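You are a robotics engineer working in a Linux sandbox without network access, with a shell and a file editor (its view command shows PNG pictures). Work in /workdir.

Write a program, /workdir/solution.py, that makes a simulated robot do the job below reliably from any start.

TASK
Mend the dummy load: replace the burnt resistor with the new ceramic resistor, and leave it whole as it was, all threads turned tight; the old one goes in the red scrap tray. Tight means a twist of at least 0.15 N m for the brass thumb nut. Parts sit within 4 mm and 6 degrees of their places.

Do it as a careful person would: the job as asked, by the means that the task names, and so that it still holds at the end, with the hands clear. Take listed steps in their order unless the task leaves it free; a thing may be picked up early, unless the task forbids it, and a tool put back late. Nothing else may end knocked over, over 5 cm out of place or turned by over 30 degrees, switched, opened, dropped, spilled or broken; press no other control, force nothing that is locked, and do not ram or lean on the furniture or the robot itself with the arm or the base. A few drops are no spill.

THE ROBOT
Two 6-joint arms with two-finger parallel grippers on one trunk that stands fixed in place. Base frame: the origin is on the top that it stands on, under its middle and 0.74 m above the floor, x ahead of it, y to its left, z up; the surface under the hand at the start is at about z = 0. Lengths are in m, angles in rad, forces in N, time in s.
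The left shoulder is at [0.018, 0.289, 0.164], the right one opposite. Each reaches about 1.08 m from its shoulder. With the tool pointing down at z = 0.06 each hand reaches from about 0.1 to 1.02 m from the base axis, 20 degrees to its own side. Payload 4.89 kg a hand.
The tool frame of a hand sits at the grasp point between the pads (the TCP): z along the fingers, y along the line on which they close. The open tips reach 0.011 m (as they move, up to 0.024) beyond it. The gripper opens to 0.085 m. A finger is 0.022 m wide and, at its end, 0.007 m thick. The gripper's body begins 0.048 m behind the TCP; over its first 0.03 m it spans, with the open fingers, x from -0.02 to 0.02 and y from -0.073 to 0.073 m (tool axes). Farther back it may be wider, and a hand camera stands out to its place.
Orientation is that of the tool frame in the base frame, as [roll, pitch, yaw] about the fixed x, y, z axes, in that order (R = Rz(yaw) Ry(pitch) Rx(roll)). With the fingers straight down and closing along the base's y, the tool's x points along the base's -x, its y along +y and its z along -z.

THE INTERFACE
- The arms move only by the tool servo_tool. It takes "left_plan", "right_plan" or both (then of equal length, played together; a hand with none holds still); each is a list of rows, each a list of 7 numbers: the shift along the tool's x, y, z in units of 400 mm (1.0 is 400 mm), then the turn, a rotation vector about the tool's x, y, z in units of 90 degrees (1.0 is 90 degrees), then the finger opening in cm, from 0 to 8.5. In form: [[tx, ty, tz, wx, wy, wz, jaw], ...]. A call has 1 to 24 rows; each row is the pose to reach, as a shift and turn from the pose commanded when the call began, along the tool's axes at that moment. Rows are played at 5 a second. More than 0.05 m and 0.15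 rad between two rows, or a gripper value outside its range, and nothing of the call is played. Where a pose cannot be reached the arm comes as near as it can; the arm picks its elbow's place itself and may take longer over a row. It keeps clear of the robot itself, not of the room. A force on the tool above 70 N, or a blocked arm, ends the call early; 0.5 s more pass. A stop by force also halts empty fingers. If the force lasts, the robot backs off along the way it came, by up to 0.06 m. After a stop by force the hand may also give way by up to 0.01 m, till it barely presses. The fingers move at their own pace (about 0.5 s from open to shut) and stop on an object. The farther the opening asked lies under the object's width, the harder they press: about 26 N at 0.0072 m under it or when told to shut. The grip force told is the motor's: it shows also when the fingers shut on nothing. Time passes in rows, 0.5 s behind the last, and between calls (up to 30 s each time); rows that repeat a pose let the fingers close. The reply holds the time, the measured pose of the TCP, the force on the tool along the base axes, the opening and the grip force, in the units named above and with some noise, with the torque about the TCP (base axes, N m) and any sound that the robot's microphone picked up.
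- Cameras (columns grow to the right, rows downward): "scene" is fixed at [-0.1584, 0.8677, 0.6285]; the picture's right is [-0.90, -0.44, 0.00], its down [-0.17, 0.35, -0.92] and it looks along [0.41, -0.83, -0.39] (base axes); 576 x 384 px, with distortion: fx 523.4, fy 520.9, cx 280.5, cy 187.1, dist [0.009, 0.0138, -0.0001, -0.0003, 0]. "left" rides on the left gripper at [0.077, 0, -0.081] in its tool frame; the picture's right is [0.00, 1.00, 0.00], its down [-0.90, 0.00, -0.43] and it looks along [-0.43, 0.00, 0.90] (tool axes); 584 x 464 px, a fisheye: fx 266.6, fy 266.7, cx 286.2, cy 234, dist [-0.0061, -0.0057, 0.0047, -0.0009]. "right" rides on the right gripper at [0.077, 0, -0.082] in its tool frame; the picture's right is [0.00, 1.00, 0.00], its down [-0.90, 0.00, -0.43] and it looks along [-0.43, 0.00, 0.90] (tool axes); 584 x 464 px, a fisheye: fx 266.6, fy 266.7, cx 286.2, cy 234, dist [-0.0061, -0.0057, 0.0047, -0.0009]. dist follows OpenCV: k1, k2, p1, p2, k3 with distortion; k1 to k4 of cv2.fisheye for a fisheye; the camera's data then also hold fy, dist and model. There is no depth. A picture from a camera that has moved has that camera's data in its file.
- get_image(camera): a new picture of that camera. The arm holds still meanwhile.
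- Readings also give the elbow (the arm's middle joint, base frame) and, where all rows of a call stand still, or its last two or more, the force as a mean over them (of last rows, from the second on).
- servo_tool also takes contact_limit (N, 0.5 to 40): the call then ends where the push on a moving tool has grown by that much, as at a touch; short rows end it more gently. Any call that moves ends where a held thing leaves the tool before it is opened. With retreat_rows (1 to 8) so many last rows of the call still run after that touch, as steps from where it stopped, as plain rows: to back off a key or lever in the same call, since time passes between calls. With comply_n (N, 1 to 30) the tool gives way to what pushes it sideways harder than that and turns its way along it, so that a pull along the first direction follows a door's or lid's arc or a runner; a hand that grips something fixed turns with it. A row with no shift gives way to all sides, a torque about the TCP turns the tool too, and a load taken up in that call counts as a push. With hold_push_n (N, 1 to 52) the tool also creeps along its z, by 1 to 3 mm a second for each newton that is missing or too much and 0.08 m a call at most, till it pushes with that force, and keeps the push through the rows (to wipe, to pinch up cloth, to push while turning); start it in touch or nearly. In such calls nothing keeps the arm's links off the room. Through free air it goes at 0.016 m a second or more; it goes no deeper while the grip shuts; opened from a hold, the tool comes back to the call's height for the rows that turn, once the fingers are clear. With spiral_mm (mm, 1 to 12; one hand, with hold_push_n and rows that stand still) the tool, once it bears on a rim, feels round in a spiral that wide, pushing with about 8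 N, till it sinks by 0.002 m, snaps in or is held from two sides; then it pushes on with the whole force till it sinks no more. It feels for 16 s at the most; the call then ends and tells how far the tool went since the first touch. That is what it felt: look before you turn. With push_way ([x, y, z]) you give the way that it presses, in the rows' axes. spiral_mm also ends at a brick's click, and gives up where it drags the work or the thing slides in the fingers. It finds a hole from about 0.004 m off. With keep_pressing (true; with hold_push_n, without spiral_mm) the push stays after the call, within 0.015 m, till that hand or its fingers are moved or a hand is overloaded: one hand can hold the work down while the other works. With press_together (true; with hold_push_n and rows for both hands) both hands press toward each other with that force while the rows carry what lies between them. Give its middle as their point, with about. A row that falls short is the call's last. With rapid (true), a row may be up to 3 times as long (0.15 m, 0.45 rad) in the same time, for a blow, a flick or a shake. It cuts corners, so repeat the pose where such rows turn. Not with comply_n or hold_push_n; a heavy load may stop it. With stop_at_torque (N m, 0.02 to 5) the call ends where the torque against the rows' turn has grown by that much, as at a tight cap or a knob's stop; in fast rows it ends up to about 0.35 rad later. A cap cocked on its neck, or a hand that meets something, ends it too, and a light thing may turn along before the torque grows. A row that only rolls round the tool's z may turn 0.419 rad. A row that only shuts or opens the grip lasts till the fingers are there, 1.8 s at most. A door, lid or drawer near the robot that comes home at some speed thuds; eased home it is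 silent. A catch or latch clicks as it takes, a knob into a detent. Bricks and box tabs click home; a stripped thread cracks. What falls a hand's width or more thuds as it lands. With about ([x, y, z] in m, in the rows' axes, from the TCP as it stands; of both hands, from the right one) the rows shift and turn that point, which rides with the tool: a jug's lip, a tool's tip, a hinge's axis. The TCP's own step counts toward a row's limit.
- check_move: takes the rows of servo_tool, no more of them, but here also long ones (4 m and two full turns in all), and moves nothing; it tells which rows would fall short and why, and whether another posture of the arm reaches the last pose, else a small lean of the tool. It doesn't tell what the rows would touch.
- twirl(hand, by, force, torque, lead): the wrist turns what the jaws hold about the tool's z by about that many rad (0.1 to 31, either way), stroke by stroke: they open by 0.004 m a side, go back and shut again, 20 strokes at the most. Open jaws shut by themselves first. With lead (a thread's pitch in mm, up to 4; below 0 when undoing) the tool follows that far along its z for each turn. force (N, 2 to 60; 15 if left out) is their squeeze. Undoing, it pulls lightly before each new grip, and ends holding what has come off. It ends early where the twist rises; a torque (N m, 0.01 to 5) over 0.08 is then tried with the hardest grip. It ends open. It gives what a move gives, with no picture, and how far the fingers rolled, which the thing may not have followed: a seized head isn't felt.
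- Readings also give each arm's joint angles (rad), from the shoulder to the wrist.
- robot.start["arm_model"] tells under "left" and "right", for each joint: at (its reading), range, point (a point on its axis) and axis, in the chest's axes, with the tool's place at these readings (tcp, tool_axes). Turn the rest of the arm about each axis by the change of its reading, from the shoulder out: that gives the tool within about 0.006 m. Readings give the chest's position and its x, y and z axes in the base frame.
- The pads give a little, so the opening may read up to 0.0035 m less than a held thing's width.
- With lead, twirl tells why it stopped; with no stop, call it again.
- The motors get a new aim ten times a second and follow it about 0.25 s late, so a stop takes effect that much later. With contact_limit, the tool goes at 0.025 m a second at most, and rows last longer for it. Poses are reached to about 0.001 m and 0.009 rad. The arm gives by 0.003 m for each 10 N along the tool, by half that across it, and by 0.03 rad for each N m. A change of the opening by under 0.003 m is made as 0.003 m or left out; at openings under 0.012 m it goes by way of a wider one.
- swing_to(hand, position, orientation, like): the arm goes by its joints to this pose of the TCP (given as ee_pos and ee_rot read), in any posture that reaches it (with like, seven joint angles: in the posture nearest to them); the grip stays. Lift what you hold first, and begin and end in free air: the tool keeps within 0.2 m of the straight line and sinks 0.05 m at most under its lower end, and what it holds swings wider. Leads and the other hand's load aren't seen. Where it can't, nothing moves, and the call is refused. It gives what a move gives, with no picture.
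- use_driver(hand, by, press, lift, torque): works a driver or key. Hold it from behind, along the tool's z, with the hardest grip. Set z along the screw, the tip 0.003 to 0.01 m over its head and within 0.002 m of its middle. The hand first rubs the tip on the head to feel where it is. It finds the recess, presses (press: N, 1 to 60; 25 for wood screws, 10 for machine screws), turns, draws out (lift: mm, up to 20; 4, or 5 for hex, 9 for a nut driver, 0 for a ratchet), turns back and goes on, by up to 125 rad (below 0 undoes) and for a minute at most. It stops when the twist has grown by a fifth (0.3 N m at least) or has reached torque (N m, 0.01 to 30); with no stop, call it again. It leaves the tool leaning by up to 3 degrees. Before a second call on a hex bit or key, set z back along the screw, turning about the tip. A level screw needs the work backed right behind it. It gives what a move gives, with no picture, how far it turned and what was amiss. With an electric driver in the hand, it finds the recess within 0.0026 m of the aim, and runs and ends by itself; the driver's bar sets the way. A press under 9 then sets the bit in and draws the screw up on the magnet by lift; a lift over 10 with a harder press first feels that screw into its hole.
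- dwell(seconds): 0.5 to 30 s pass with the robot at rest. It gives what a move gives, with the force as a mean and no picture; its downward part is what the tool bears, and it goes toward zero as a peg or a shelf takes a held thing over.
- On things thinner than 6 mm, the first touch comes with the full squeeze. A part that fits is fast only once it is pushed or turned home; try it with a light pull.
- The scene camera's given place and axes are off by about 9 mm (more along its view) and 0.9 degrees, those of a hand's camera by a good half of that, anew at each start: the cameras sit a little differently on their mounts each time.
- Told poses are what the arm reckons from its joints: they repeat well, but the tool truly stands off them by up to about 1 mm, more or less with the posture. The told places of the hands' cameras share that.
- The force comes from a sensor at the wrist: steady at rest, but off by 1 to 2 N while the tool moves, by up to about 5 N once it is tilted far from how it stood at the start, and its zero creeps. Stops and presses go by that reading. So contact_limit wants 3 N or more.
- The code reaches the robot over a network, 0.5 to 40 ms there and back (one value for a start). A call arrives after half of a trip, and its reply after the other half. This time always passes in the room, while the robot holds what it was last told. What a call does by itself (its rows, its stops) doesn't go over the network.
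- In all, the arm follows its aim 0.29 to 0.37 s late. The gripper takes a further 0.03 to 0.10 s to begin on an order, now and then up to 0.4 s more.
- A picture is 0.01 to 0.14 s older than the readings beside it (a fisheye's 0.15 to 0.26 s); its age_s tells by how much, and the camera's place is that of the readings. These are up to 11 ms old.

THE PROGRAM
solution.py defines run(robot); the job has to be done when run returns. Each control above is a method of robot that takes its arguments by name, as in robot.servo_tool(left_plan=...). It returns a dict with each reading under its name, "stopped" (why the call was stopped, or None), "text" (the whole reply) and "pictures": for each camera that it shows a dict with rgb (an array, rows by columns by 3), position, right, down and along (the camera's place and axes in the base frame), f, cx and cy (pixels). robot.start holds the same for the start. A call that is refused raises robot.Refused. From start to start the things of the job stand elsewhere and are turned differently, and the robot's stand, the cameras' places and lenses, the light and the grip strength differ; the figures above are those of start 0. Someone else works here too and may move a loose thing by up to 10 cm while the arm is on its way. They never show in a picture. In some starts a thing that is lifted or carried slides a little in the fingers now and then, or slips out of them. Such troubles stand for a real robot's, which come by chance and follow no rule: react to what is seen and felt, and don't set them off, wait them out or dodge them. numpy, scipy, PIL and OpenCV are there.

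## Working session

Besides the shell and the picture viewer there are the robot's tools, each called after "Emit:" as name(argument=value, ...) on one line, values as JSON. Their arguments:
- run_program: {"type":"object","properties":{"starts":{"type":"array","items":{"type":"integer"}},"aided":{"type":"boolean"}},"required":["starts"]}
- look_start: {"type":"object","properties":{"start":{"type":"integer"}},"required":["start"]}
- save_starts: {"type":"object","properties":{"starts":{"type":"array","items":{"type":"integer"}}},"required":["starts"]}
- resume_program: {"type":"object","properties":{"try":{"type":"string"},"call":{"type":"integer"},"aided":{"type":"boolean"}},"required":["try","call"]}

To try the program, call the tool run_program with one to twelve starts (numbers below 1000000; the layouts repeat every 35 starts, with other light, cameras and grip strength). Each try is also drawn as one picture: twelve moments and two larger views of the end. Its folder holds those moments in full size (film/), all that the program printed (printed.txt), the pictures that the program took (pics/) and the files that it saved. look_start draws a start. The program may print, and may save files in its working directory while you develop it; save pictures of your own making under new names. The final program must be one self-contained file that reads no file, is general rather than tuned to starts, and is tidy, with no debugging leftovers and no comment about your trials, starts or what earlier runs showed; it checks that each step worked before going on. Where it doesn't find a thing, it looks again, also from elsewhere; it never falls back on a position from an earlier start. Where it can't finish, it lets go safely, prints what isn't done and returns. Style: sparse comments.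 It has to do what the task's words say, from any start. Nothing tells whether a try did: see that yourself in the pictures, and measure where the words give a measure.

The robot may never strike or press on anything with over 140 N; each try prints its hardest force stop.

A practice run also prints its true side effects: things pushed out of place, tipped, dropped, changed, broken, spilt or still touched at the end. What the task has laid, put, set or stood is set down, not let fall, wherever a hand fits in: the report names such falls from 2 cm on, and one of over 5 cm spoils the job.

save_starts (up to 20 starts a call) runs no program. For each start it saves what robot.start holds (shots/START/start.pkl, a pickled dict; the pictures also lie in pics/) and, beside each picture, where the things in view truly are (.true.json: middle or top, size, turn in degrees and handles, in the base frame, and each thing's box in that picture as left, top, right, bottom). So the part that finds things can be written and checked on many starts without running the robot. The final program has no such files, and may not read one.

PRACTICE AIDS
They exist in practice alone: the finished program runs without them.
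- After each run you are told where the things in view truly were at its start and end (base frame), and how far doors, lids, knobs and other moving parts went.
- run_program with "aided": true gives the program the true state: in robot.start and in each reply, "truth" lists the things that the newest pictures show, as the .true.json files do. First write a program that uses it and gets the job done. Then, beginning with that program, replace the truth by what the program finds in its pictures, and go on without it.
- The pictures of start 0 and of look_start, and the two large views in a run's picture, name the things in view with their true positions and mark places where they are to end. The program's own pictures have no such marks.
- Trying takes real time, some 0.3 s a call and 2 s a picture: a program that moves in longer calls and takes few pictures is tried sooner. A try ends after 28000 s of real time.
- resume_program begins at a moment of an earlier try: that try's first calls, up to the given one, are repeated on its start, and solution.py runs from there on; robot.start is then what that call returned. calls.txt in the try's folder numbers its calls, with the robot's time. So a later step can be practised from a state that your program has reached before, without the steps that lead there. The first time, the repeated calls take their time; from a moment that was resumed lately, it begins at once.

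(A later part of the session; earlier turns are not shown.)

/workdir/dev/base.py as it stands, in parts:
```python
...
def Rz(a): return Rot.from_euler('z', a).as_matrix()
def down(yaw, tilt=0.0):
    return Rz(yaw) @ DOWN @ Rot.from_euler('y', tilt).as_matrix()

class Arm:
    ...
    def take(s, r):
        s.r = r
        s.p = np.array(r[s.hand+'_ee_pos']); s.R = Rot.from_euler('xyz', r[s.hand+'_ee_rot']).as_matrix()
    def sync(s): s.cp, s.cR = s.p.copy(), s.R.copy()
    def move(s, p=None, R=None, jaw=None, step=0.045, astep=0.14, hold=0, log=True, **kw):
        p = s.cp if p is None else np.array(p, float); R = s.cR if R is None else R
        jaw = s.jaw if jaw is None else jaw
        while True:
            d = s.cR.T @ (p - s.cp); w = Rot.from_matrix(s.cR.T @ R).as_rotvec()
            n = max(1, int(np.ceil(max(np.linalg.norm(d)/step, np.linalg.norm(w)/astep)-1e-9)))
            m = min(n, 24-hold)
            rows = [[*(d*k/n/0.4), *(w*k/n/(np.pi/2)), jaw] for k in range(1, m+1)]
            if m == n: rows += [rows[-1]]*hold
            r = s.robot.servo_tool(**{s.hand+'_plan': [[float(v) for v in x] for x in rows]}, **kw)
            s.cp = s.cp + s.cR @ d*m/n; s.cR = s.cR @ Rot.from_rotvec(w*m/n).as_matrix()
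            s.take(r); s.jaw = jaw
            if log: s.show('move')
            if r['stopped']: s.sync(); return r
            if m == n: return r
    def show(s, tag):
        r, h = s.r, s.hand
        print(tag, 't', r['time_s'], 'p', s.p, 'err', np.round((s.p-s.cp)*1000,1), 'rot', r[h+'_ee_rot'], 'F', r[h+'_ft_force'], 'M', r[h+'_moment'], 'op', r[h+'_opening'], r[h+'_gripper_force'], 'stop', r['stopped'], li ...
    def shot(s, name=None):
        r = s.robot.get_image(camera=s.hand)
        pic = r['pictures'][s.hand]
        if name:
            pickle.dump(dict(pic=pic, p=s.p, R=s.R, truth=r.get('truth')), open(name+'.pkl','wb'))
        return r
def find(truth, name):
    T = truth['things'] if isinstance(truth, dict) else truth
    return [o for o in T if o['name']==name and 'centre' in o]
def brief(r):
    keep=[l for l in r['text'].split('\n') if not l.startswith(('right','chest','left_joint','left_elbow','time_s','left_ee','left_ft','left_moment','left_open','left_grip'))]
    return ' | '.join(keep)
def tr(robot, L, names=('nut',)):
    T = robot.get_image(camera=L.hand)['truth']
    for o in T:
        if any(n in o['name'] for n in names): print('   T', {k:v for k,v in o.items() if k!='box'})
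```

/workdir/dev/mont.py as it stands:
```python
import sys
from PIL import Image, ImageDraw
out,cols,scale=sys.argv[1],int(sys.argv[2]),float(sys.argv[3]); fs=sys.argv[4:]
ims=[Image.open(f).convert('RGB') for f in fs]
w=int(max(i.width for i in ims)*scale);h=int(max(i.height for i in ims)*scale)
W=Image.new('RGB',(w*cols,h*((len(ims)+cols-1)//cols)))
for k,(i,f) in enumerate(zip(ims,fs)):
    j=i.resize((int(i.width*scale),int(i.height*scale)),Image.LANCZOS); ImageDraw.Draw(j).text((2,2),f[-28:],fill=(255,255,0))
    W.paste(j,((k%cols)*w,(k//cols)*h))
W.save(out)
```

```bash
cd /workdir/runs/005_start0; cat calls.txt; cut -c1-260 printed.txt | head -22
```

```text
1 1.1 s servo_tool
2 2.8 s servo_tool
3 4.4 s servo_tool
4 5.7 s servo_tool
5 5.7 s get_image
6 43.2 s twirl
7 43.2 s get_image
8 80.8 s twirl
9 80.8 s get_image
10 119.3 s twirl
11 119.4 s get_image
12 158.1 s twirl
13 158.1 s get_image
14 195.8 s twirl
15 195.8 s get_image
16 233.8 s twirl
17 233.8 s get_image
18 242.5 s twirl
19 242.5 s get_image
move t 1.1 p [0.5475 0.1212 0.36  ] err [-0.2 -0.4  0. ] rot [-3.142, 0.0, 3.142] F [0.0, 0.4, -0.4] M [-0.04, 0.01, -0.04] op 0.0852 0.1 stop None []
move t 2.8 p [0.3695 0.0292 0.3001] err [-0.5 -0.8  0.1] rot [3.14, 0.002, -3.141] F [-0.2, 0.4, -0.1] M [-0.03, -0.01, 0.0] op 0.0852 0.1 stop None []
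move t 4.4 p [0.3305 0.0935 0.1203] err [ 0.5 -0.5  0.3] rot [3.141, 0.0, -3.141] F [-0.3, 0.6, 0.5] M [-0.07, -0.03, -0.01] op 0.0364 0.1 stop None []
move t 5.7 p [0.3302 0.0938 0.0979] err [ 0.2 -0.2 -0.1] rot [3.14, 0.0, -3.141] F [-0.1, 0.4, 0.6] M [-0.04, -0.01, 0.01] op 0.0364 0.1 stop None []
twirl t 43.2 p [0.3293 0.0946 0.0993] err [-0.7  0.6  1.3] rot [-3.141, 0.004, 3.135] F [-0.3, 0.2, -0.3] M [-0.01, -0.05, -0.01] op 0.0379 0.1 stop None []
left_mean force: [-0.23, 0.27, -0.27] | fingers rolled: -6.283 | strokes: 4
   T {'name': 'brass thumb nut', 'centre': [0.33, 0.094, 0.08], 'size': [0.025, 0.024, 0.014], 'yaw': -91.0, 'tilt': 0, 'foot_top_z': [0.073, 0.087]}
   T {'name': 'brass thumb nut', 'centre': [0.33, -0.034, 0.079], 'size': [0.025, 0.024, 0.014], 'yaw': -90.0, 'tilt': 0, 'foot_top_z': [0.072, 0.086]}
twirl t 80.8 p [0.329  0.0947 0.1   ] err [-0.3  0.1  0.7] rot [3.133, 0.007, 3.131] F [-0.2, 0.3, -0.3] M [-0.04, -0.02, -0.04] op 0.0379 0.0 stop None []
left_mean force: [0.03, 0.4, -0.25] | fingers rolled: -6.283 | strokes: 4
   T {'name': 'brass thumb nut', 'centre': [0.329, 0.095, 0.081], 'size': [0.025, 0.024, 0.014], 'yaw': -91.0, 'tilt': 0, 'foot_top_z': [0.074, 0.088]}
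   T {'name': 'brass thumb nut', 'centre': [0.33, -0.033, 0.079], 'size': [0.025, 0.024, 0.014], 'yaw': -90.0, 'tilt': 0, 'foot_top_z': [0.072, 0.086]}
twirl t 119.3 p [0.3287 0.0946 0.1017] err [-0.3 -0.1  1.7] rot [3.132, 0.003, 3.126] F [-0.1, 0.7, -0.1] M [-0.09, -0.01, -0.02] op 0.0379 0.1 stop None []
left_mean force: [-0.16, 0.44, -0.09] | fingers rolled: -6.283 | strokes: 4
   T {'name': 'brass thumb nut', 'centre': [0.329, 0.095, 0.082], 'size': [0.025, 0.024, 0.014], 'yaw': -92.0, 'tilt': 0, 'foot_top_z': [0.075, 0.089]}
   T {'name': 'brass thumb nut', 'centre': [0.33, -0.033, 0.079], 'size': [0.025, 0.024, 0.014], 'yaw': -90.0, 'tilt': 0, 'foot_top_z': [0.072, 0.086]}
twirl t 158.1 p [0.3283 0.0948 0.1032] err [-0.4  0.2  1.5] rot [3.126, 0.0, 3.119] F [-0.2, 1.0, 0.0] M [-0.13, -0.07, -0.05] op 0.0379 0.0 stop None []
left_mean force: [-0.39, 1.0, -0.02] | fingers rolled: -6.283 | strokes: 4
   T {'name': 'brass thumb nut', 'centre': [0.328, 0.095, 0.083], 'size': [0.025, 0.024, 0.014], 'yaw': -93.0, 'tilt': 0, 'foot_top_z': [0.076, 0.09]}
   T {'name': 'brass thumb nut', 'centre': [0.33, -0.033, 0.079], 'size': [0.025, 0.024, 0.014], 'yaw': -89.0, 'tilt': 0, 'foot_top_z': [0.072, 0.086]}
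twirl t 195.8 p [0.3279 0.0948 0.1039] err [-0.4  0.   0.7] rot [3.124, 0.002, 3.109] F [-0.8, 1.1, -0.3] M [-0.14, -0.13, -0.03] op 0.0379 0.0 stop None []
left_mean force: [-0.81, 1.14, -0.4] | fingers rolled: -6.283 | strokes: 4
```

```bash
cd /workdir; cat >> dev/base.py <<'E'
def yaw_of(R): return np.arctan2(-R[1,0], -R[0,0])
def roll(s, dyaw, dz=0.0, jaw=None, astep=0.41, **kw):
    jaw = s.jaw if jaw is None else jaw
    n = int(np.ceil(abs(dyaw)/astep))
    rows = [[0,0,-dz*k/n/0.4,0,0,-dyaw*k/n/(np.pi/2),jaw] for k in range(1,n+1)]
    r = s.robot.servo_tool(**{s.hand+'_plan':[[float(v) for v in x] for x in rows]}, **kw)
    s.cp = s.cp + s.cR@[0,0,-dz]; s.cR = s.cR@Rz(-dyaw); s.take(r); s.jaw=jaw; s.show('roll')
    if r['stopped']: s.sync()
    return r
E
cat > dev/e1.py <<'E'
import time
def unscrew(robot,L,n):
    j7=L.r['left_joint angles'][6]
    L.move([n[0],n[1],0.125],jaw=3.4)
    j7=L.r['left_joint angles'][6]
    roll(L,-2.9-j7)
    L.move([n[0],n[1],0.098],step=0.01)
    for i in range(7):
        L.move(jaw=0,hold=1)
        if i==0:
            for k in range(4): roll(L,0.1,astep=0.05)
            roll(L,5.4,0.00092)
        else: roll(L,5.8,0.00092)
        print(L.r['left_joint angles'])
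        tr(robot,L,('nut','sink'))
        if i<6:
            L.move(jaw=3.4); roll(L,-5.8)
    r=L.move(L.cp+[0,0,0.02],step=0.004,contact_limit=4); print(brief(r))
    L.move(L.cp+[0,0,0.02])
    roll(L,-yaw_of(L.cR))
def run(robot):
    L = Arm(robot,'left')
    h = np.array(find(robot.start['truth'],'grey vented hood')[0]['centre'])
    L.move([L.p[0],L.p[1],0.36])
    L.move([h[0]+0.04,h[1],0.30],down(0))
    unscrew(robot,L,h+[0,0.064,0])
    L.shot('b0')
    L.move([h[0]+0.06,h[1]+0.2,0.13]); L.move([h[0]+0.06,h[1]+0.2,0.045]); 
    r=L.move([h[0]+0.06,h[1]+0.2,0.02],step=0.004,contact_limit=4); print(brief(r))
    L.move(jaw=4); L.move(L.cp+[0,0,0.1]); L.shot('b1')
    tr(robot,L,('nut','sink'))
E
cat dev/base.py dev/e1.py > solution.py
```

```text
(no output)
```

Emit:
run_program(starts=[0], aided=true)

```text
start 0: the program ran to its end; ended at 88 s after 53 calls; force stops 0; side effects: none; picture: runs/006_start0/film.png
truly, at the start (base frame, m): ceramic resistor middle [0.438, -0.095, 0.019], turned 76.0 degrees; grey vented hood middle [0.33, 0.03, 0.057], turned -90.0 degrees; brass thumb nut middle [0.33, 0.094, 0.079], turned -90.0 degrees; brass thumb nut middle [0.33, -0.034, 0.079], turned -90.0 degrees; red scrap tray top [0.255, -0.185, 0.014], turned -90.0 degrees; dummy load leaflet middle [0.583, -0.036, 0.133], turned -92.0 degrees; finned heat sink middle [0.329, 0.021, 0.049], turned -90.0 degrees; green job board middle [0.32, 0.03, 0.012], turned -90.0 degrees; red scrap tray middle [0.255, -0.185, 0.022], turned -90.0 degrees
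truly, at the end (base frame, m): ceramic resistor middle [0.438, -0.095, 0.019], turned 76.0 degrees; grey vented hood middle [0.33, 0.03, 0.057], turned -90.0 degrees; brass thumb nut middle [0.391, 0.229, 0.017], turned -73.0 degrees; brass thumb nut middle [0.33, -0.034, 0.079], turned -90.0 degrees; red scrap tray top [0.255, -0.185, 0.014], turned -90.0 degrees; finned heat sink middle [0.329, 0.021, 0.049], turned -90.0 degrees; green job board middle [0.32, 0.03, 0.012], turned -90.0 degrees; duster middle [0.302, 0.501, 0.018], its own corners [[0.232, 0.476, 0.001], [0.18, 0.528, 0.007], [0.45, 0.507, 0.001], [0.328, 0.386, 0.001]], 28% lying open; dummy load leaflet middle [0.583, -0.036, 0.133], turned -92.0 degrees; red scrap tray middle [0.255, -0.185, 0.022], turned -90.0 degrees
024, 0.014], 'yaw': 61.0, 'tilt': 0, 'foot_top_z': [0.078, 0.092]}
   T {'name': 'brass thumb nut', 'centre': [0.33, -0.034, 0.079], 'size': [0.025, 0.024, 0.014], 'yaw': -90.0, 'tilt': 0, 'foot_top_z': [0.072, 0.086]}
   T {'name': 'finned heat sink', 'centre': [0.329, 0.021, 0.049], 'size': [0.188, 0.097, 0.078], 'yaw': -90.0, 'tilt': 0, 'foot_top_z': [0.01, 0.088]}
move t 78.7 p [0.33   0.0938 0.1243] err [ 0.  -0.2 -0.1] rot [3.14, -0.002, -0.798] F [-0.6, 0.5, -0.7] M [-0.05, -0.09, -0.05] op 0.024 26.0 stop None []
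left joints allow a turn about the tool's z of: [5.934, 0.0]
move t 79.6 p [0.3295 0.0939 0.1446] err [-0.5 -0.1  0.2] rot [3.14, -0.004, -0.798] F [0.1, 0.2, -0.8] M [-0.02, -0.01, -0.03] op 0.024 25.5 stop None []
roll t 81.5 p [0.3294 0.0939 0.1448] err [-0.6 -0.1  0.4] rot [3.142, 0.0, -3.14] F [-0.2, 0.9, -0.8] M [-0.08, -0.05, -0.04] op 0.024 26.0 stop None []
move t 83.0 p [0.3902 0.2293 0.1299] err [ 0.2 -0.7 -0.1] rot [-3.14, 0.002, -3.14] F [-0.1, 0.2, -0.3] M [-0.03, -0.06, -0.01] op 0.024 26.1 stop None []
move t 84.1 p [0.3904 0.2294 0.0454] err [ 0.4 -0.6  0.4] rot [-3.142, 0.003, -3.14] F [-0.4, 0.8, 0.2] M [-0.1, -0.1, -0.03] op 0.024 26.0 stop None []
move t 85.7 p [0.39   0.2292 0.0354] err [ 0.  -0.8 15.4] rot [-3.142, 0.003, -3.14] F [-0.6, 0.4, 2.3] M [-0.03, -0.09, -0.02] op 0.024 25.7 stop stopped in row 5 (left hand): the force on the tool changed by as much as was asked; the commanded pose now lies on the row's line, as far along as the tool got []
left joints allow a turn about the tool's z of: [3.142, -2.793] | stopped in row 5 (left hand): the force on the tool changed by as much as was asked; the commanded pose now lies on the row's line, as far along as the tool got
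move t 86.8 p [0.39   0.2292 0.0353] err [ 0.   0.  -0.1] rot [-3.142, 0.003, -3.14] F [-0.4, 0.5, 0.3] M [-0.05, -0.09, -0.02] op 0.04 0.2 stop None []
move t 88.0 p [0.3906 0.2292 0.1357] err [0.6 0.  0.3] rot [-3.14, 0.005, -3.14] F [-0.3, 0.5, -0.5] M [-0.04, -0.05, -0.02] op 0.04 0.1 stop None []
   T {'name': 'brass thumb nut', 'centre': [0.391, 0.229, 0.017], 'size': [0.025, 0.024, 0.014], 'yaw': -73.0, 'tilt': 0, 'foot_top_z': [0.01, 0.024]}
   T {'name': 'brass thumb nut', 'centre': [0.33, -0.034, 0.079], 'size': [0.025, 0.024, 0.014], 'yaw': -90.0, 'tilt': 0, 'foot_top_z': [0.072, 0.086]}
   T {'name': 'finned heat sink', 'centre': [0.329, 0.021, 0.049], 'size': [0.188, 0.097, 0.078], 'yaw': -90.0, 'tilt': 0, 'foot_top_z': [0.01, 0.088]}
```

```bash
cd /workdir/runs; cd $(ls | tail -1); cut -c1-200 printed.txt | sed 's/brass thumb //; s/.size.: \[[^]]*\], //'
```

```text
move t 1.1 p [0.5475 0.1212 0.36  ] err [-0.2 -0.4  0. ] rot [-3.142, 0.0, 3.142] F [0.0, 0.4, -0.4] M [-0.04, 0.01, -0.04] op 0.0852 0.1 stop None []
move t 2.8 p [0.3695 0.0292 0.3001] err [-0.5 -0.8  0.1] rot [3.14, 0.002, -3.141] F [-0.2, 0.4, -0.1] M [-0.03, -0.01, 0.0] op 0.0852 0.1 stop None []
move t 4.4 p [0.3302 0.0937 0.1253] err [ 0.2 -0.3  0.3] rot [3.141, 0.0, -3.141] F [-0.1, 0.5, 0.6] M [-0.05, -0.02, -0.01] op 0.0343 0.1 stop None []
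roll t 6.9 p [0.3301 0.0937 0.125 ] err [ 0.1 -0.3  0. ] rot [-3.141, 0.0, -0.319] F [-0.1, 0.2, 0.7] M [-0.01, -0.04, -0.03] op 0.0343 0.1 stop None []
move t 8.2 p [0.3304 0.0938 0.0983] err [ 0.4 -0.2  0.3] rot [-3.142, 0.0, -0.316] F [-0.1, 0.1, 0.6] M [0.01, -0.01, 0.0] op 0.0343 0.1 stop None []
move t 9.5 p [0.3303 0.0943 0.0984] err [0.3 0.3 0.4] rot [-3.142, 0.0, -0.316] F [-0.8, 2.9, 1.1] M [-0.04, -0.02, 0.0] op 0.0236 26.6 stop None []
roll t 10.5 p [0.3303 0.0943 0.0985] err [0.3 0.3 0.5] rot [-3.141, 0.0, -0.22] F [-0.5, 0.9, 0.5] M [-0.04, -0.07, -0.08] op 0.0236 26.0 stop None []
roll t 11.6 p [0.3302 0.0945 0.0986] err [0.2 0.5 0.6] rot [3.142, 0.002, -0.122] F [-1.5, 4.9, 1.6] M [-0.12, 0.0, -0.05] op 0.0236 26.2 stop None []
roll t 12.7 p [0.3303 0.0945 0.0986] err [0.3 0.5 0.6] rot [-3.141, 0.004, -0.021] F [1.3, 5.8, 0.7] M [-0.1, -0.02, -0.03] op 0.0236 25.5 stop None []
roll t 13.8 p [0.3302 0.0946 0.0987] err [0.2 0.6 0.7] rot [-3.141, 0.002, 0.084] F [1.7, 5.5, 0.7] M [-0.01, 0.01, -0.04] op 0.0236 25.7 stop None []
roll t 17.2 p [0.3301 0.0939 0.0993] err [ 0.1 -0.1  0.4] rot [3.139, -0.002, -0.803] F [0.0, 1.0, 0.5] M [-0.05, -0.08, -0.03] op 0.0236 25.7 stop None []
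[0.557, -0.005, 0.0, 2.26, 2.257, 1.569, 2.896]
   T {'name': 'nut', 'centre': [0.33, 0.094, 0.08], 'yaw': -118.0, 'tilt': 0, 'foot_top_z': [0.073, 0.087]}
   T {'name': 'nut', 'centre': [0.33, -0.034, 0.079], 'yaw': -90.0, 'tilt': 0, 'foot_top_z': [0.072, 0.086]}
   T {'name': 'finned heat sink', 'centre': [0.329, 0.021, 0.049], 'yaw': -90.0, 'tilt': 0, 'foot_top_z': [0.01, 0.088]}
move t 18.3 p [0.3301 0.0938 0.0992] err [ 0.1 -0.2  0.3] rot [3.139, -0.002, -0.803] F [-0.5, 0.6, 0.0] M [-0.07, -0.1, -0.01] op 0.034 0.1 stop None []
roll t 22.0 p [0.3299 0.0938 0.0989] err [-0.1 -0.2 -0. ] rot [-3.14, -0.004, -0.319] F [-0.5, 0.1, 0.6] M [0.0, -0.07, -0.03] op 0.034 0.1 stop None []
move t 23.3 p [0.3301 0.0942 0.099 ] err [0.1 0.2 0.1] rot [-3.14, -0.004, -0.319] F [0.8, 2.4, 0.6] M [0.03, -0.06, 0.0] op 0.0244 26.6 stop None []
roll t 27.0 p [0.3294 0.0946 0.0997] err [-0.6  0.6 -0.1] rot [3.14, 0.003, -0.801] F [-1.4, 4.3, 0.6] M [0.0, -0.03, -0.04] op 0.024 25.5 stop None []
[0.555, -0.007, 0.0, 2.258, 2.246, 1.569, 2.896]
   T {'name': 'nut', 'centre': [0.33, 0.094, 0.081], 'yaw': -152.0, 'tilt': 0, 'foot_top_z': [0.074, 0.088]}
   T {'name': 'nut', 'centre': [0.33, -0.034, 0.079], 'yaw': -90.0, 'tilt': 0, 'foot_top_z': [0.072, 0.086]}
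   T {'name': 'finned heat sink', 'centre': [0.329, 0.021, 0.049], 'yaw': -90.0, 'tilt': 0, 'foot_top_z': [0.01, 0.088]}
move t 28.5 p [0.3294 0.0946 0.0997] err [-0.6  0.6 -0.1] rot [3.14, 0.003, -0.799] F [0.1, 0.0, -0.4] M [0.0, 0.0, -0.02] op 0.034 0.1 stop None []
roll t 32.2 p [0.3299 0.0934 0.0994] err [-0.1 -0.6 -0.4] rot [3.141, 0.0, -0.318] F [-0.5, 0.2, 0.2] M [-0.03, -0.09, -0.01] op 0.034 0.0 stop None []
move t 33.4 p [0.3303 0.0942 0.0995] err [ 0.3  0.2 -0.3] rot [-3.14, 0.0, -0.318] F [0.8, 2.9, 1.2] M [0.0, -0.06, -0.02] op 0.0248 25.6 stop None []
roll t 37.1 p [0.329  0.0946 0.1005] err [-1.   0.6 -0.3] rot [3.142, 0.002, -0.801] F [-2.4, 4.2, 0.6] M [-0.07, -0.09, -0.05] op 0.024 25.6 stop None []
[0.557, -0.009, 0.0, 2.26, 2.248, 1.571, 2.899]
   T {'name': 'nut', 'centre': [0.33, 0.094, 0.082], 'yaw': 172.0, 'tilt': 0, 'foot_top_z': [0.075, 0.089]}
   T {'name': 'nut', 'centre': [0.33, -0.034, 0.079], 'yaw': -90.0, 'tilt': 0, 'foot_top_z': [0.072, 0.086]}
   T {'name': 'finned heat sink', 'centre': [0.329, 0.021, 0.049], 'yaw': -90.0, 'tilt': 0, 'foot_top_z': [0.01, 0.088]}
move t 38.6 p [0.329  0.0946 0.1005] err [-1.   0.6 -0.3] rot [-3.141, 0.002, -0.796] F [-0.1, 0.8, -0.1] M [-0.09, -0.05, -0.02] op 0.034 0.2 stop None []
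roll t 42.3 p [0.33   0.0937 0.1003] err [ 0.  -0.3 -0.5] rot [3.142, -0.002, -0.319] F [-0.3, 0.2, 0.3] M [-0.03, -0.04, -0.04] op 0.034 0.1 stop None []
move t 43.6 p [0.3302 0.094  0.1007] err [ 0.2  0.  -0.1] rot [3.142, -0.003, -0.319] F [0.7, 2.7, 0.9] M [-0.06, -0.05, -0.04] op 0.0248 25.9 stop None []
roll t 47.3 p [0.3301 0.0938 0.1016] err [ 0.1 -0.2 -0.1] rot [3.14, 0.0, -0.801] F [-0.6, 1.0, 0.1] M [-0.08, -0.12, -0.03] op 0.0248 25.7 stop None []
[0.557, -0.009, 0.0, 2.257, 2.246, 1.569, 2.897]
   T {'name': 'nut', 'centre': [0.33, 0.094, 0.083], 'yaw': 144.0, 'tilt': 0, 'foot_top_z': [0.076, 0.09]}
   T {'name': 'nut', 'centre': [0.33, -0.034, 0.079], 'yaw': -90.0, 'tilt': 0, 'foot_top_z': [0.072, 0.086]}
   T {'name': 'finned heat sink', 'centre': [0.329, 0.021, 0.049], 'yaw': -90.0, 'tilt': 0, 'foot_top_z': [0.01, 0.088]}
move t 48.4 p [0.3301 0.0938 0.1016] err [ 0.1 -0.2 -0.1] rot [3.14, 0.0, -0.799] F [-0.3, 0.6, 0.2] M [-0.08, -0.08, -0.01] op 0.0336 0.0 stop None []
roll t 52.2 p [0.33   0.0936 0.1012] err [ 0.  -0.4 -0.5] rot [-3.14, 0.002, -0.321] F [-0.6, 0.3, -0.2] M [-0.02, -0.08, -0.01] op 0.0336 0.1 stop None []
move t 53.5 p [0.3303 0.094  0.1013] err [ 0.3  0.  -0.4] rot [-3.138, 0.002, -0.321] F [1.1, 2.5, 0.1] M [0.01, -0.06, -0.01] op 0.0248 26.1 stop None []
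roll t 57.2 p [0.3301 0.0934 0.1023] err [ 0.1 -0.6 -0.3] rot [3.14, 0.002, -0.801] F [0.1, 1.0, 0.1] M [-0.04, -0.09, -0.03] op 0.0248 25.2 stop None []
[0.557, -0.01, 0.0, 2.253, 2.243, 1.569, 2.897]
   T {'name': 'nut', 'centre': [0.33, 0.094, 0.084], 'yaw': 116.0, 'tilt': 0, 'foot_top_z': [0.077, 0.091]}
   T {'name': 'nut', 'centre': [0.33, -0.034, 0.079], 'yaw': -90.0, 'tilt': 0, 'foot_top_z': [0.072, 0.086]}
   T {'name': 'finned heat sink', 'centre': [0.329, 0.021, 0.049], 'yaw': -90.0, 'tilt': 0, 'foot_top_z': [0.01, 0.088]}
move t 58.3 p [0.3301 0.0934 0.1022] err [ 0.1 -0.6 -0.4] rot [3.14, 0.002, -0.801] F [-0.6, 0.2, -0.2] M [-0.01, -0.08, -0.01] op 0.034 0.0 stop None []
roll t 62.0 p [0.3301 0.0933 0.1021] err [ 0.1 -0.7 -0.5] rot [3.142, 0.0, -0.319] F [-0.6, 0.6, 0.1] M [-0.05, -0.09, -0.01] op 0.034 0.0 stop None []
move t 63.2 p [0.3303 0.0937 0.1022] err [ 0.3 -0.3 -0.4] rot [-3.14, 0.0, -0.319] F [0.8, 2.4, 0.3] M [0.04, -0.05, 0.01] op 0.0248 26.2 stop None []
roll t 66.9 p [0.3301 0.0934 0.1032] err [ 0.1 -0.6 -0.3] rot [-3.141, -0.002, -0.803] F [-0.4, 1.4, 0.2] M [-0.13, -0.04, -0.07] op 0.0248 25.9 stop None []
[0.557, -0.012, 0.0, 2.255, 2.244, 1.571, 2.896]
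   T {'name': 'nut', 'centre': [0.33, 0.094, 0.084], 'yaw': 88.0, 'tilt': 0, 'foot_top_z': [0.077, 0.091]}
   T {'name': 'nut', 'centre': [0.33, -0.034, 0.079], 'yaw': -90.0, 'tilt': 0, 'foot_top_z': [0.072, 0.086]}
   T {'name': 'finned heat sink', 'centre': [0.329, 0.021, 0.049], 'yaw': -90.0, 'tilt': 0, 'foot_top_z': [0.01, 0.088]}
move t 68.4 p [0.3301 0.0934 0.1032] err [ 0.1 -0.6 -0.3] rot [-3.141, -0.002, -0.803] F [-0.4, 1.1, 0.1] M [-0.16, -0.04, -0.05] op 0.0336 0.0 stop None []
roll t 72.1 p [0.3299 0.0933 0.1034] err [-0.1 -0.7 -0.1] rot [3.14, 0.0, -0.318] F [-0.2, 0.6, 0.1] M [-0.08, -0.06, -0.04] op 0.0336 0.1 stop None []
move t 73.4 p [0.33   0.0938 0.1035] err [ 0.  -0.2 -0. ] rot [-3.142, 0.0, -0.319] F [0.4, 2.9, 0.8] M [0.0, -0.08, -0.05] op 0.024 26.1 stop None []
roll t 77.0 p [0.33   0.0936 0.1039] err [ 0.  -0.4 -0.5] rot [3.141, -0.004, -0.796] F [0.2, 0.2, 0.3] M [0.0, -0.01, -0.01] op 0.024 25.4 stop None []
[0.557, -0.016, 0.0, 2.255, 2.243, 1.569, 2.902]
   T {'name': 'nut', 'centre': [0.33, 0.094, 0.085], 'yaw': 61.0, 'tilt': 0, 'foot_top_z': [0.078, 0.092]}
   T {'name': 'nut', 'centre': [0.33, -0.034, 0.079], 'yaw': -90.0, 'tilt': 0, 'foot_top_z': [0.072, 0.086]}
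   T {'name': 'finned heat sink', 'centre': [0.329, 0.021, 0.049], 'yaw': -90.0, 'tilt': 0, 'foot_top_z': [0.01, 0.088]}
move t 78.7 p [0.33   0.0938 0.1243] err [ 0.  -0.2 -0.1] rot [3.14, -0.002, -0.798] F [-0.6, 0.5, -0.7] M [-0.05, -0.09, -0.05] op 0.024 26.0 stop None []
left joints allow a turn about the tool's z of: [5.934, 0.0]
move t 79.6 p [0.3295 0.0939 0.1446] err [-0.5 -0.1  0.2] rot [3.14, -0.004, -0.798] F [0.1, 0.2, -0.8] M [-0.02, -0.01, -0.03] op 0.024 25.5 stop None []
roll t 81.5 p [0.3294 0.0939 0.1448] err [-0.6 -0.1  0.4] rot [3.142, 0.0, -3.14] F [-0.2, 0.9, -0.8] M [-0.08, -0.05, -0.04] op 0.024 26.0 stop None []
move t 83.0 p [0.3902 0.2293 0.1299] err [ 0.2 -0.7 -0.1] rot [-3.14, 0.002, -3.14] F [-0.1, 0.2, -0.3] M [-0.03, -0.06, -0.01] op 0.024 26.1 stop None []
move t 84.1 p [0.3904 0.2294 0.0454] err [ 0.4 -0.6  0.4] rot [-3.142, 0.003, -3.14] F [-0.4, 0.8, 0.2] M [-0.1, -0.1, -0.03] op 0.024 26.0 stop None []
move t 85.7 p [0.39   0.2292 0.0354] err [ 0.  -0.8 15.4] rot [-3.142, 0.003, -3.14] F [-0.6, 0.4, 2.3] M [-0.03, -0.09, -0.02] op 0.024 25.7 stop stopped in row 5 (left hand): the force on the tool c
left joints allow a turn about the tool's z of: [3.142, -2.793] | stopped in row 5 (left hand): the force on the tool changed by as much as was asked; the commanded pose now lies on the row's line, as
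move t 86.8 p [0.39   0.2292 0.0353] err [ 0.   0.  -0.1] rot [-3.142, 0.003, -3.14] F [-0.4, 0.5, 0.3] M [-0.05, -0.09, -0.02] op 0.04 0.2 stop None []
move t 88.0 p [0.3906 0.2292 0.1357] err [0.6 0.  0.3] rot [-3.14, 0.005, -3.14] F [-0.3, 0.5, -0.5] M [-0.04, -0.05, -0.02] op 0.04 0.1 stop None []
   T {'name': 'nut', 'centre': [0.391, 0.229, 0.017], 'yaw': -73.0, 'tilt': 0, 'foot_top_z': [0.01, 0.024]}
   T {'name': 'nut', 'centre': [0.33, -0.034, 0.079], 'yaw': -90.0, 'tilt': 0, 'foot_top_z': [0.072, 0.086]}
   T {'name': 'finned heat sink', 'centre': [0.329, 0.021, 0.049], 'yaw': -90.0, 'tilt': 0, 'foot_top_z': [0.01, 0.088]}
```

```bash
cd /workdir; sed -i 's/hold=0, log=True/hold=0, log=False/; s/s.take(r); s.jaw=jaw; s.show(.roll.)/s.take(r); s.jaw=jaw/' dev/base.py; cat > dev/e1.py <<'E'
def unscrew(robot,L,n):
    L.move([n[0],n[1],0.125],jaw=3.4)
    j7=L.r['left_joint angles'][6]
    roll(L,-2.9-j7)
    L.move([n[0],n[1],0.098],step=0.01)
    for i in range(7):
        L.move(jaw=0)
        roll(L,5.8,0.00092)
        if i<6:
            L.move(jaw=3.4); roll(L,-5.8)
    r=L.move(L.cp+[0,0,0.02],step=0.004,contact_limit=4,log=True)
    L.move(L.cp+[0,0,0.02])
    roll(L,-yaw_of(L.cR))
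def run(robot):
    L = Arm(robot,'left')
    h = np.array([0.33,0.03,0.057])
    unscrew(robot,L,h+[0,-0.064,0])
    L.move([h[0]+0.0,h[1]+0.2,0.13]); L.move([h[0],h[1]+0.2,0.045]); 
    r=L.move([h[0],h[1]+0.2,0.02],step=0.004,contact_limit=4,log=True)
    L.move(jaw=4); L.move(L.cp+[0,0,0.1])
    L.move([h[0]+0.03,h[1],0.15],jaw=8.5); L.shot('c0')
    L.move([h[0],h[1],0.15],down(-np.pi/2),jaw=7.5); L.shot('c1')
    L.move([h[0],h[1],0.074],step=0.02,log=True); L.shot('c2')
    L.move(jaw=0,hold=2,log=True); L.shot('c3')
    L.move(L.cp+[0,0,0.06],step=0.005,hold=3,log=True); L.shot('c4')
    r=robot.dwell(seconds=1); print(brief(r))
    tr(robot,L,('',))
    L.move([h[0]-0.1,h[1]+0.1,0.14]); L.move([h[0]-0.1,h[1]+0.1,0.05],log=True); 
    r=L.move([h[0]-0.1,h[1]+0.1,0.03],step=0.004,contact_limit=4,log=True)
    L.move(jaw=7.5); L.move(L.cp+[0,0,0.12])
    L.move([h[0]+0.03,h[1],0.16],down(0),jaw=8.5); L.shot('d0')
    L.move([h[0]+0.06,h[1],0.11],down(0)); L.shot('d1')
    L.move([h[0]-0.02,h[1],0.11],down(0)); L.shot('d2')
    L.move([h[0],h[1],0.11],down(-np.pi/2)); L.shot('d3')
    tr(robot,L,('',))
    L.move([h[0],h[1],0.111])
E
cat dev/base.py dev/e1.py > solution.py; tail -3 runs/006_start0/calls.txt
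```

```text
51 88.0 s servo_tool
52 88.0 s get_image
53 88.0 s get_image
```

Emit:
resume_program(try="006_start0", call=51, aided=true)

```text
start 0: the program ran to its end; ended at 195 s after 64 calls; force stops 0; side effects: none; picture: runs/007_start0/film.png
truly, at the start (base frame, m): ceramic resistor middle [0.438, -0.095, 0.019], turned 76.0 degrees; grey vented hood middle [0.33, 0.03, 0.057], turned -90.0 degrees; brass thumb nut middle [0.33, 0.094, 0.079], turned -90.0 degrees; brass thumb nut middle [0.33, -0.034, 0.079], turned -90.0 degrees; red scrap tray top [0.255, -0.185, 0.014], turned -90.0 degrees; dummy load leaflet middle [0.583, -0.036, 0.133], turned -92.0 degrees; finned heat sink middle [0.329, 0.021, 0.049], turned -90.0 degrees; green job board middle [0.32, 0.03, 0.012], turned -90.0 degrees; red scrap tray middle [0.255, -0.185, 0.022], turned -90.0 degrees
truly, at the end (base frame, m): ceramic resistor middle [0.33, 0.068, 0.051], turned -90.0 degrees; ceramic resistor middle [0.33, 0.03, 0.051], turned -90.0 degrees; ceramic resistor middle [0.438, -0.095, 0.019], turned 76.0 degrees; orange clamp bar middle [0.33, 0.03, 0.064], turned -90.0 degrees; grey vented hood middle [0.23, 0.131, 0.025], turned -90.0 degrees; brass thumb nut middle [0.391, 0.229, 0.017], turned -73.0 degrees; brass thumb nut middle [0.329, 0.231, 0.017], turned -46.0 degrees; burnt resistor middle [0.33, -0.008, 0.051], turned -90.0 degrees; red scrap tray top [0.255, -0.185, 0.014], turned -90.0 degrees; finned heat sink middle [0.329, 0.021, 0.049], turned -90.0 degrees; green job board middle [0.32, 0.03, 0.012], turned -90.0 degrees; red scrap tray middle [0.255, -0.185, 0.022], turned -90.0 degrees; dummy load leaflet middle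 [0.583, -0.036, 0.133], turned -92.0 degrees
oad leaflet', 'centre': [0.583, -0.036, 0.133], 'size': [0.42, 0.193, 0.265], 'yaw': -92.0, 'tilt': 0, 'foot_top_z': [0.0, 0.265]}
move t 182.5 p [0.2302 0.1304 0.0501] err [0.2 0.4 0.1] rot [3.14, -0.002, 1.571] F [0.3, 1.0, -0.6] M [-0.14, -0.01, 0.0] op 0.0559 25.9 stop None []
move t 183.8 p [0.2302 0.1299 0.0441] err [ 0.2 -0.1 14.1] rot [3.14, -0.002, 1.571] F [-0.3, 0.9, -0.8] M [-0.1, -0.06, -0.03] op 0.0559 25.4 stop stopped in row 4 (left hand): the force on the tool changed by as much as was asked; the commanded pose now lies on the row's line, as far along as the tool got []
   T {'name': 'ceramic resistor', 'centre': [0.33, 0.068, 0.051], 'size': [0.016, 0.04, 0.017], 'yaw': -90.0, 'tilt': 0, 'foot_top_z': [0.042, 0.059]}
   T {'name': 'ceramic resistor', 'centre': [0.33, 0.03, 0.051], 'size': [0.016, 0.04, 0.017], 'yaw': -90.0, 'tilt': 0, 'foot_top_z': [0.042, 0.059]}
   T {'name': 'ceramic resistor', 'centre': [0.438, -0.095, 0.019], 'size': [0.016, 0.04, 0.017], 'yaw': 76.0, 'tilt': 0, 'foot_top_z': [0.01, 0.027]}
   T {'name': 'orange clamp bar', 'centre': [0.33, 0.03, 0.064], 'size': [0.144, 0.016, 0.009], 'yaw': -90.0, 'tilt': 0, 'foot_top_z': [0.059, 0.068]}
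   T {'name': 'grey vented hood', 'centre': [0.23, 0.131, 0.025], 'size': [0.158, 0.056, 0.03], 'yaw': -90.0, 'tilt': 0, 'foot_top_z': [0.01, 0.04]}
   T {'name': 'brass thumb nut', 'centre': [0.391, 0.229, 0.017], 'size': [0.025, 0.024, 0.014], 'yaw': -73.0, 'tilt': 0, 'foot_top_z': [0.01, 0.024]}
   T {'name': 'brass thumb nut', 'centre': [0.329, 0.231, 0.017], 'size': [0.025, 0.024, 0.014], 'yaw': -46.0, 'tilt': 0, 'foot_top_z': [0.01, 0.024]}
   T {'name': 'burnt resistor', 'centre': [0.33, -0.008, 0.051], 'size': [0.016, 0.04, 0.017], 'yaw': -90.0, 'tilt': 0, 'foot_top_z': [0.042, 0.059]}
   T {'name': 'red scrap tray', 'top': [0.255, -0.185, 0.014], 'size': [0.076, 0.066], 'yaw': -90.0}
   T {'name': 'finned heat sink', 'centre': [0.329, 0.021, 0.049], 'size': [0.188, 0.097, 0.078], 'yaw': -90.0, 'tilt': 0, 'foot_top_z': [0.01, 0.088]}
   T {'name': 'green job board', 'centre': [0.32, 0.03, 0.012], 'size': [0.6, 0.28, 0.024], 'yaw': -90.0, 'tilt': 0, 'foot_top_z': [0.0, 0.024]}
   T {'name': 'red scrap tray', 'centre': [0.255, -0.185, 0.022], 'size': [0.086, 0.076, 0.024], 'yaw': -90.0, 'tilt': 0, 'foot_top_z': [0.01, 0.034]}
   T {'name': 'dummy load leaflet', 'centre': [0.583, -0.036, 0.133], 'size': [0.42, 0.193, 0.265], 'yaw': -92.0, 'tilt': 0, 'foot_top_z': [0.0, 0.265]}
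```

```bash
cd /workdir/runs/007_start0; cut -c1-200 printed.txt | grep -v '   T'; cd pics; ls *left.png; python3 /workdir/dev/mont.py /workdir/pics/m.png 3 1.0 $(ls *left.png | grep -v 000_| sed -n '1,5p;7,10p')
```

```text
move t 157.4 p [ 0.3295 -0.034   0.1234] err [-0.5 -0.  -1. ] rot [3.138, 0.0, -1.028] F [-0.4, 0.6, -0.7] M [-0.06, -0.07, -0.03] op 0.0248 25.6 stop None []
move t 164.6 p [0.3292 0.2306 0.0349] err [-0.8  0.6 14.9] rot [-3.138, -0.002, 3.141] F [-0.6, 0.7, 0.0] M [-0.1, -0.08, 0.0] op 0.0248 26.1 stop stopped in row 5 (left hand): the force on the tool c
move t 173.2 p [0.3296 0.0296 0.0738] err [-0.4 -0.4 -0.2] rot [3.14, -0.004, 1.571] F [-0.4, 0.5, 0.0] M [-0.07, -0.07, -0.01] op 0.0751 0.0 stop None []
move t 174.7 p [0.3295 0.0296 0.074 ] err [-0.5 -0.4  0. ] rot [3.14, -0.002, 1.571] F [-1.1, 0.8, 2.8] M [0.1, 0.02, 0.04] op 0.0559 25.6 stop None []
move t 178.4 p [0.3294 0.0297 0.1336] err [-0.6 -0.3 -0.4] rot [3.14, -0.002, 1.571] F [-0.8, 0.9, -2.0] M [-0.09, -0.14, -0.02] op 0.0559 26.1 stop None []
left_mean force: [-0.74, 1.04, -1.86]
move t 182.5 p [0.2302 0.1304 0.0501] err [0.2 0.4 0.1] rot [3.14, -0.002, 1.571] F [0.3, 1.0, -0.6] M [-0.14, -0.01, 0.0] op 0.0559 25.9 stop None []
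move t 183.8 p [0.2302 0.1299 0.0441] err [ 0.2 -0.1 14.1] rot [3.14, -0.002, 1.571] F [-0.3, 0.9, -0.8] M [-0.1, -0.06, -0.03] op 0.0559 25.4 stop stopped in row 4 (left hand): the force on the tool 
114_left.png
116_left.png
118_left.png
120_left.png
123_left.png
125_left.png
133_left.png
135_left.png
137_left.png
139_left.png
140_left.png
```

View /workdir/pics/m.png

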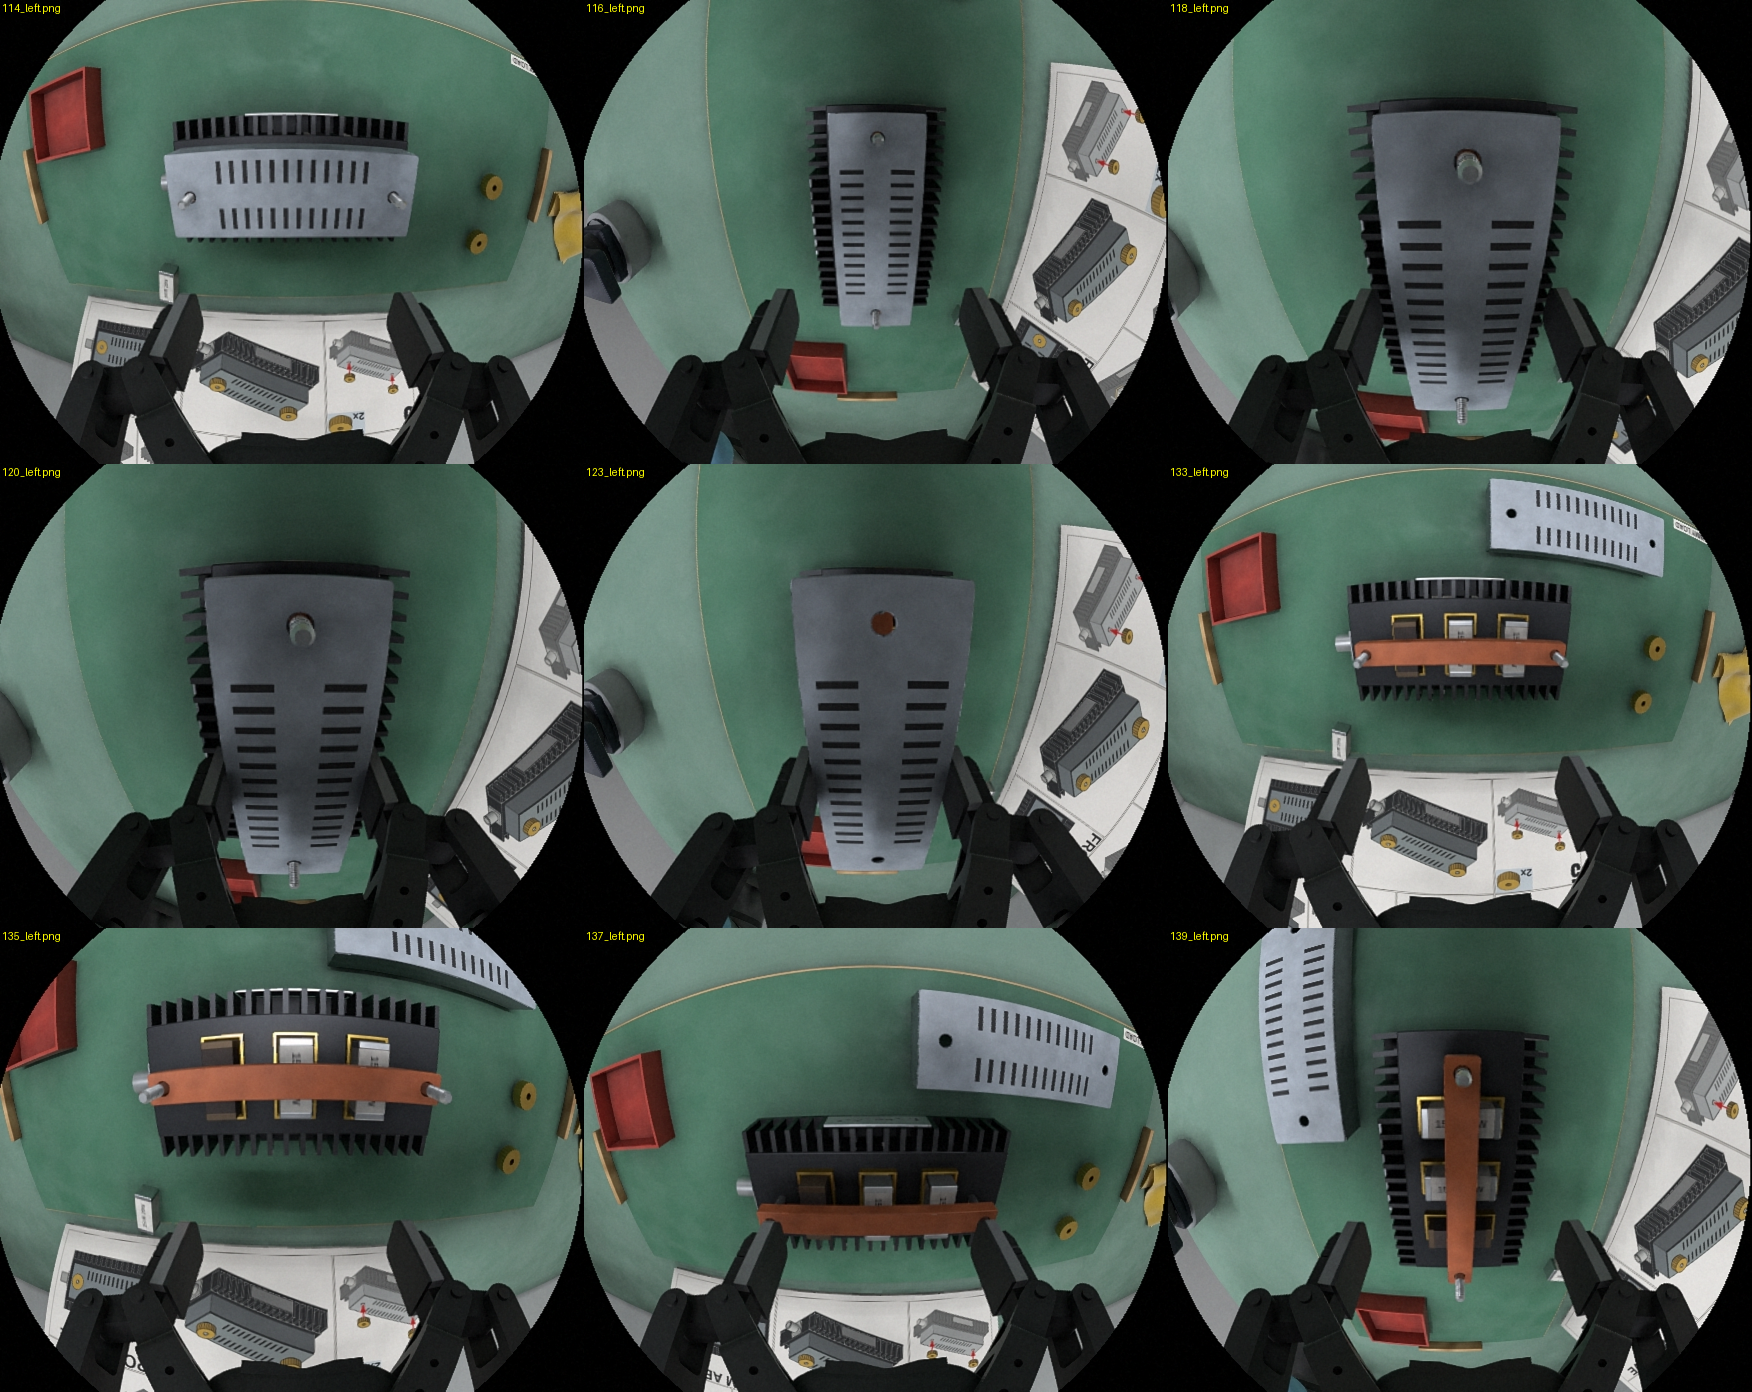

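```bash
cd /workdir; cat > dev/e1.py <<'E'
def run(robot):
    L = Arm(robot,'left')
    h = np.array([0.33,0.03,0.057])
    L.move([h[0],h[1],0.11],down(-np.pi/2),jaw=3.2)
    L.move([h[0],h[1],0.0855],step=0.01,log=True); L.shot('e0')
    L.move(jaw=0,hold=1,log=True); L.shot('e1')
    L.move(L.cp+[0,0,0.05],step=0.005,hold=3,log=True); L.shot('e2')
    L.move([h[0]-0.1,h[1]-0.07,0.13]); L.move([h[0]-0.1,h[1]-0.07,0.045],log=True); 
    r=L.move([h[0]-0.1,h[1]-0.07,0.02],step=0.004,contact_limit=3,log=True)
    L.move(jaw=3.2); L.move(L.cp+[0,0,0.1]); L.shot('e3')
    L.move([h[0]+0.05,h[1],0.12],down(0),jaw=8.5); L.shot('f0')
    L.move([h[0],h[1]-0.038,0.11],down(0),jaw=2.8); L.shot('f1')
    L.move([h[0],h[1]-0.038,0.072],step=0.01,log=True); L.shot('f2')
    L.move(jaw=0,hold=1,log=True); L.shot('f3')
    L.move(L.cp+[0,0,0.01],step=0.002,log=True)
    L.move(L.cp+[0,0,0.05],log=True); L.shot('f4')
    L.move([0.255,-0.185,0.12]); L.move([0.255,-0.185,0.05],log=True);  L.shot('f5')
    r=L.move([0.255,-0.185,0.02],step=0.004,contact_limit=3,log=True)
    L.move(jaw=2.8); L.move(L.cp+[0,0,0.1]); L.shot('f6')
    L.move([h[0]+0.06,h[1]-0.038,0.08],down(0),jaw=8.5); L.shot('g0')
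    L.move([h[0]+0.03,h[1]-0.038,0.12],down(0),jaw=8.5)
    L.move([h[0]-0.05,h[1],0.13],down(0,-0.5),jaw=8.5); L.shot('g1')
    L.move([h[0]-0.02,h[1],0.13],down(0,0.5),jaw=8.5); L.shot('g2')
    L.move([0.438+0.02,-0.095,0.13],down(0));L.shot('h0')
    L.move([0.438,-0.095,0.08],down(np.radians(-14)),jaw=3.2);L.shot('h1')
    L.move([0.438,-0.095,0.04],log=True);L.shot('h2')
    L.move(jaw=0,hold=1,log=True); L.shot('h3')
    L.move(L.cp+[0,0,0.08])
    L.move([h[0],h[1]-0.038,0.12],down(0)); L.move([h[0],h[1]-0.038,0.085]); L.shot('h4')
    r=L.move([h[0],h[1]-0.038,0.06],step=0.003,contact_limit=3,log=True); L.shot('h5')
    L.move(jaw=2.8); L.move(L.cp+[0,0,0.05]); L.shot('h6')
    tr(robot,L,('resis','bar'))
    L.move(L.cp+[0,0,0.01])
E
cat dev/base.py dev/e1.py > solution.py; tail -3 runs/007_start0/calls.txt
```

```text
113 194.5 s get_image
114 194.6 s get_image
115 195.4 s servo_tool
```

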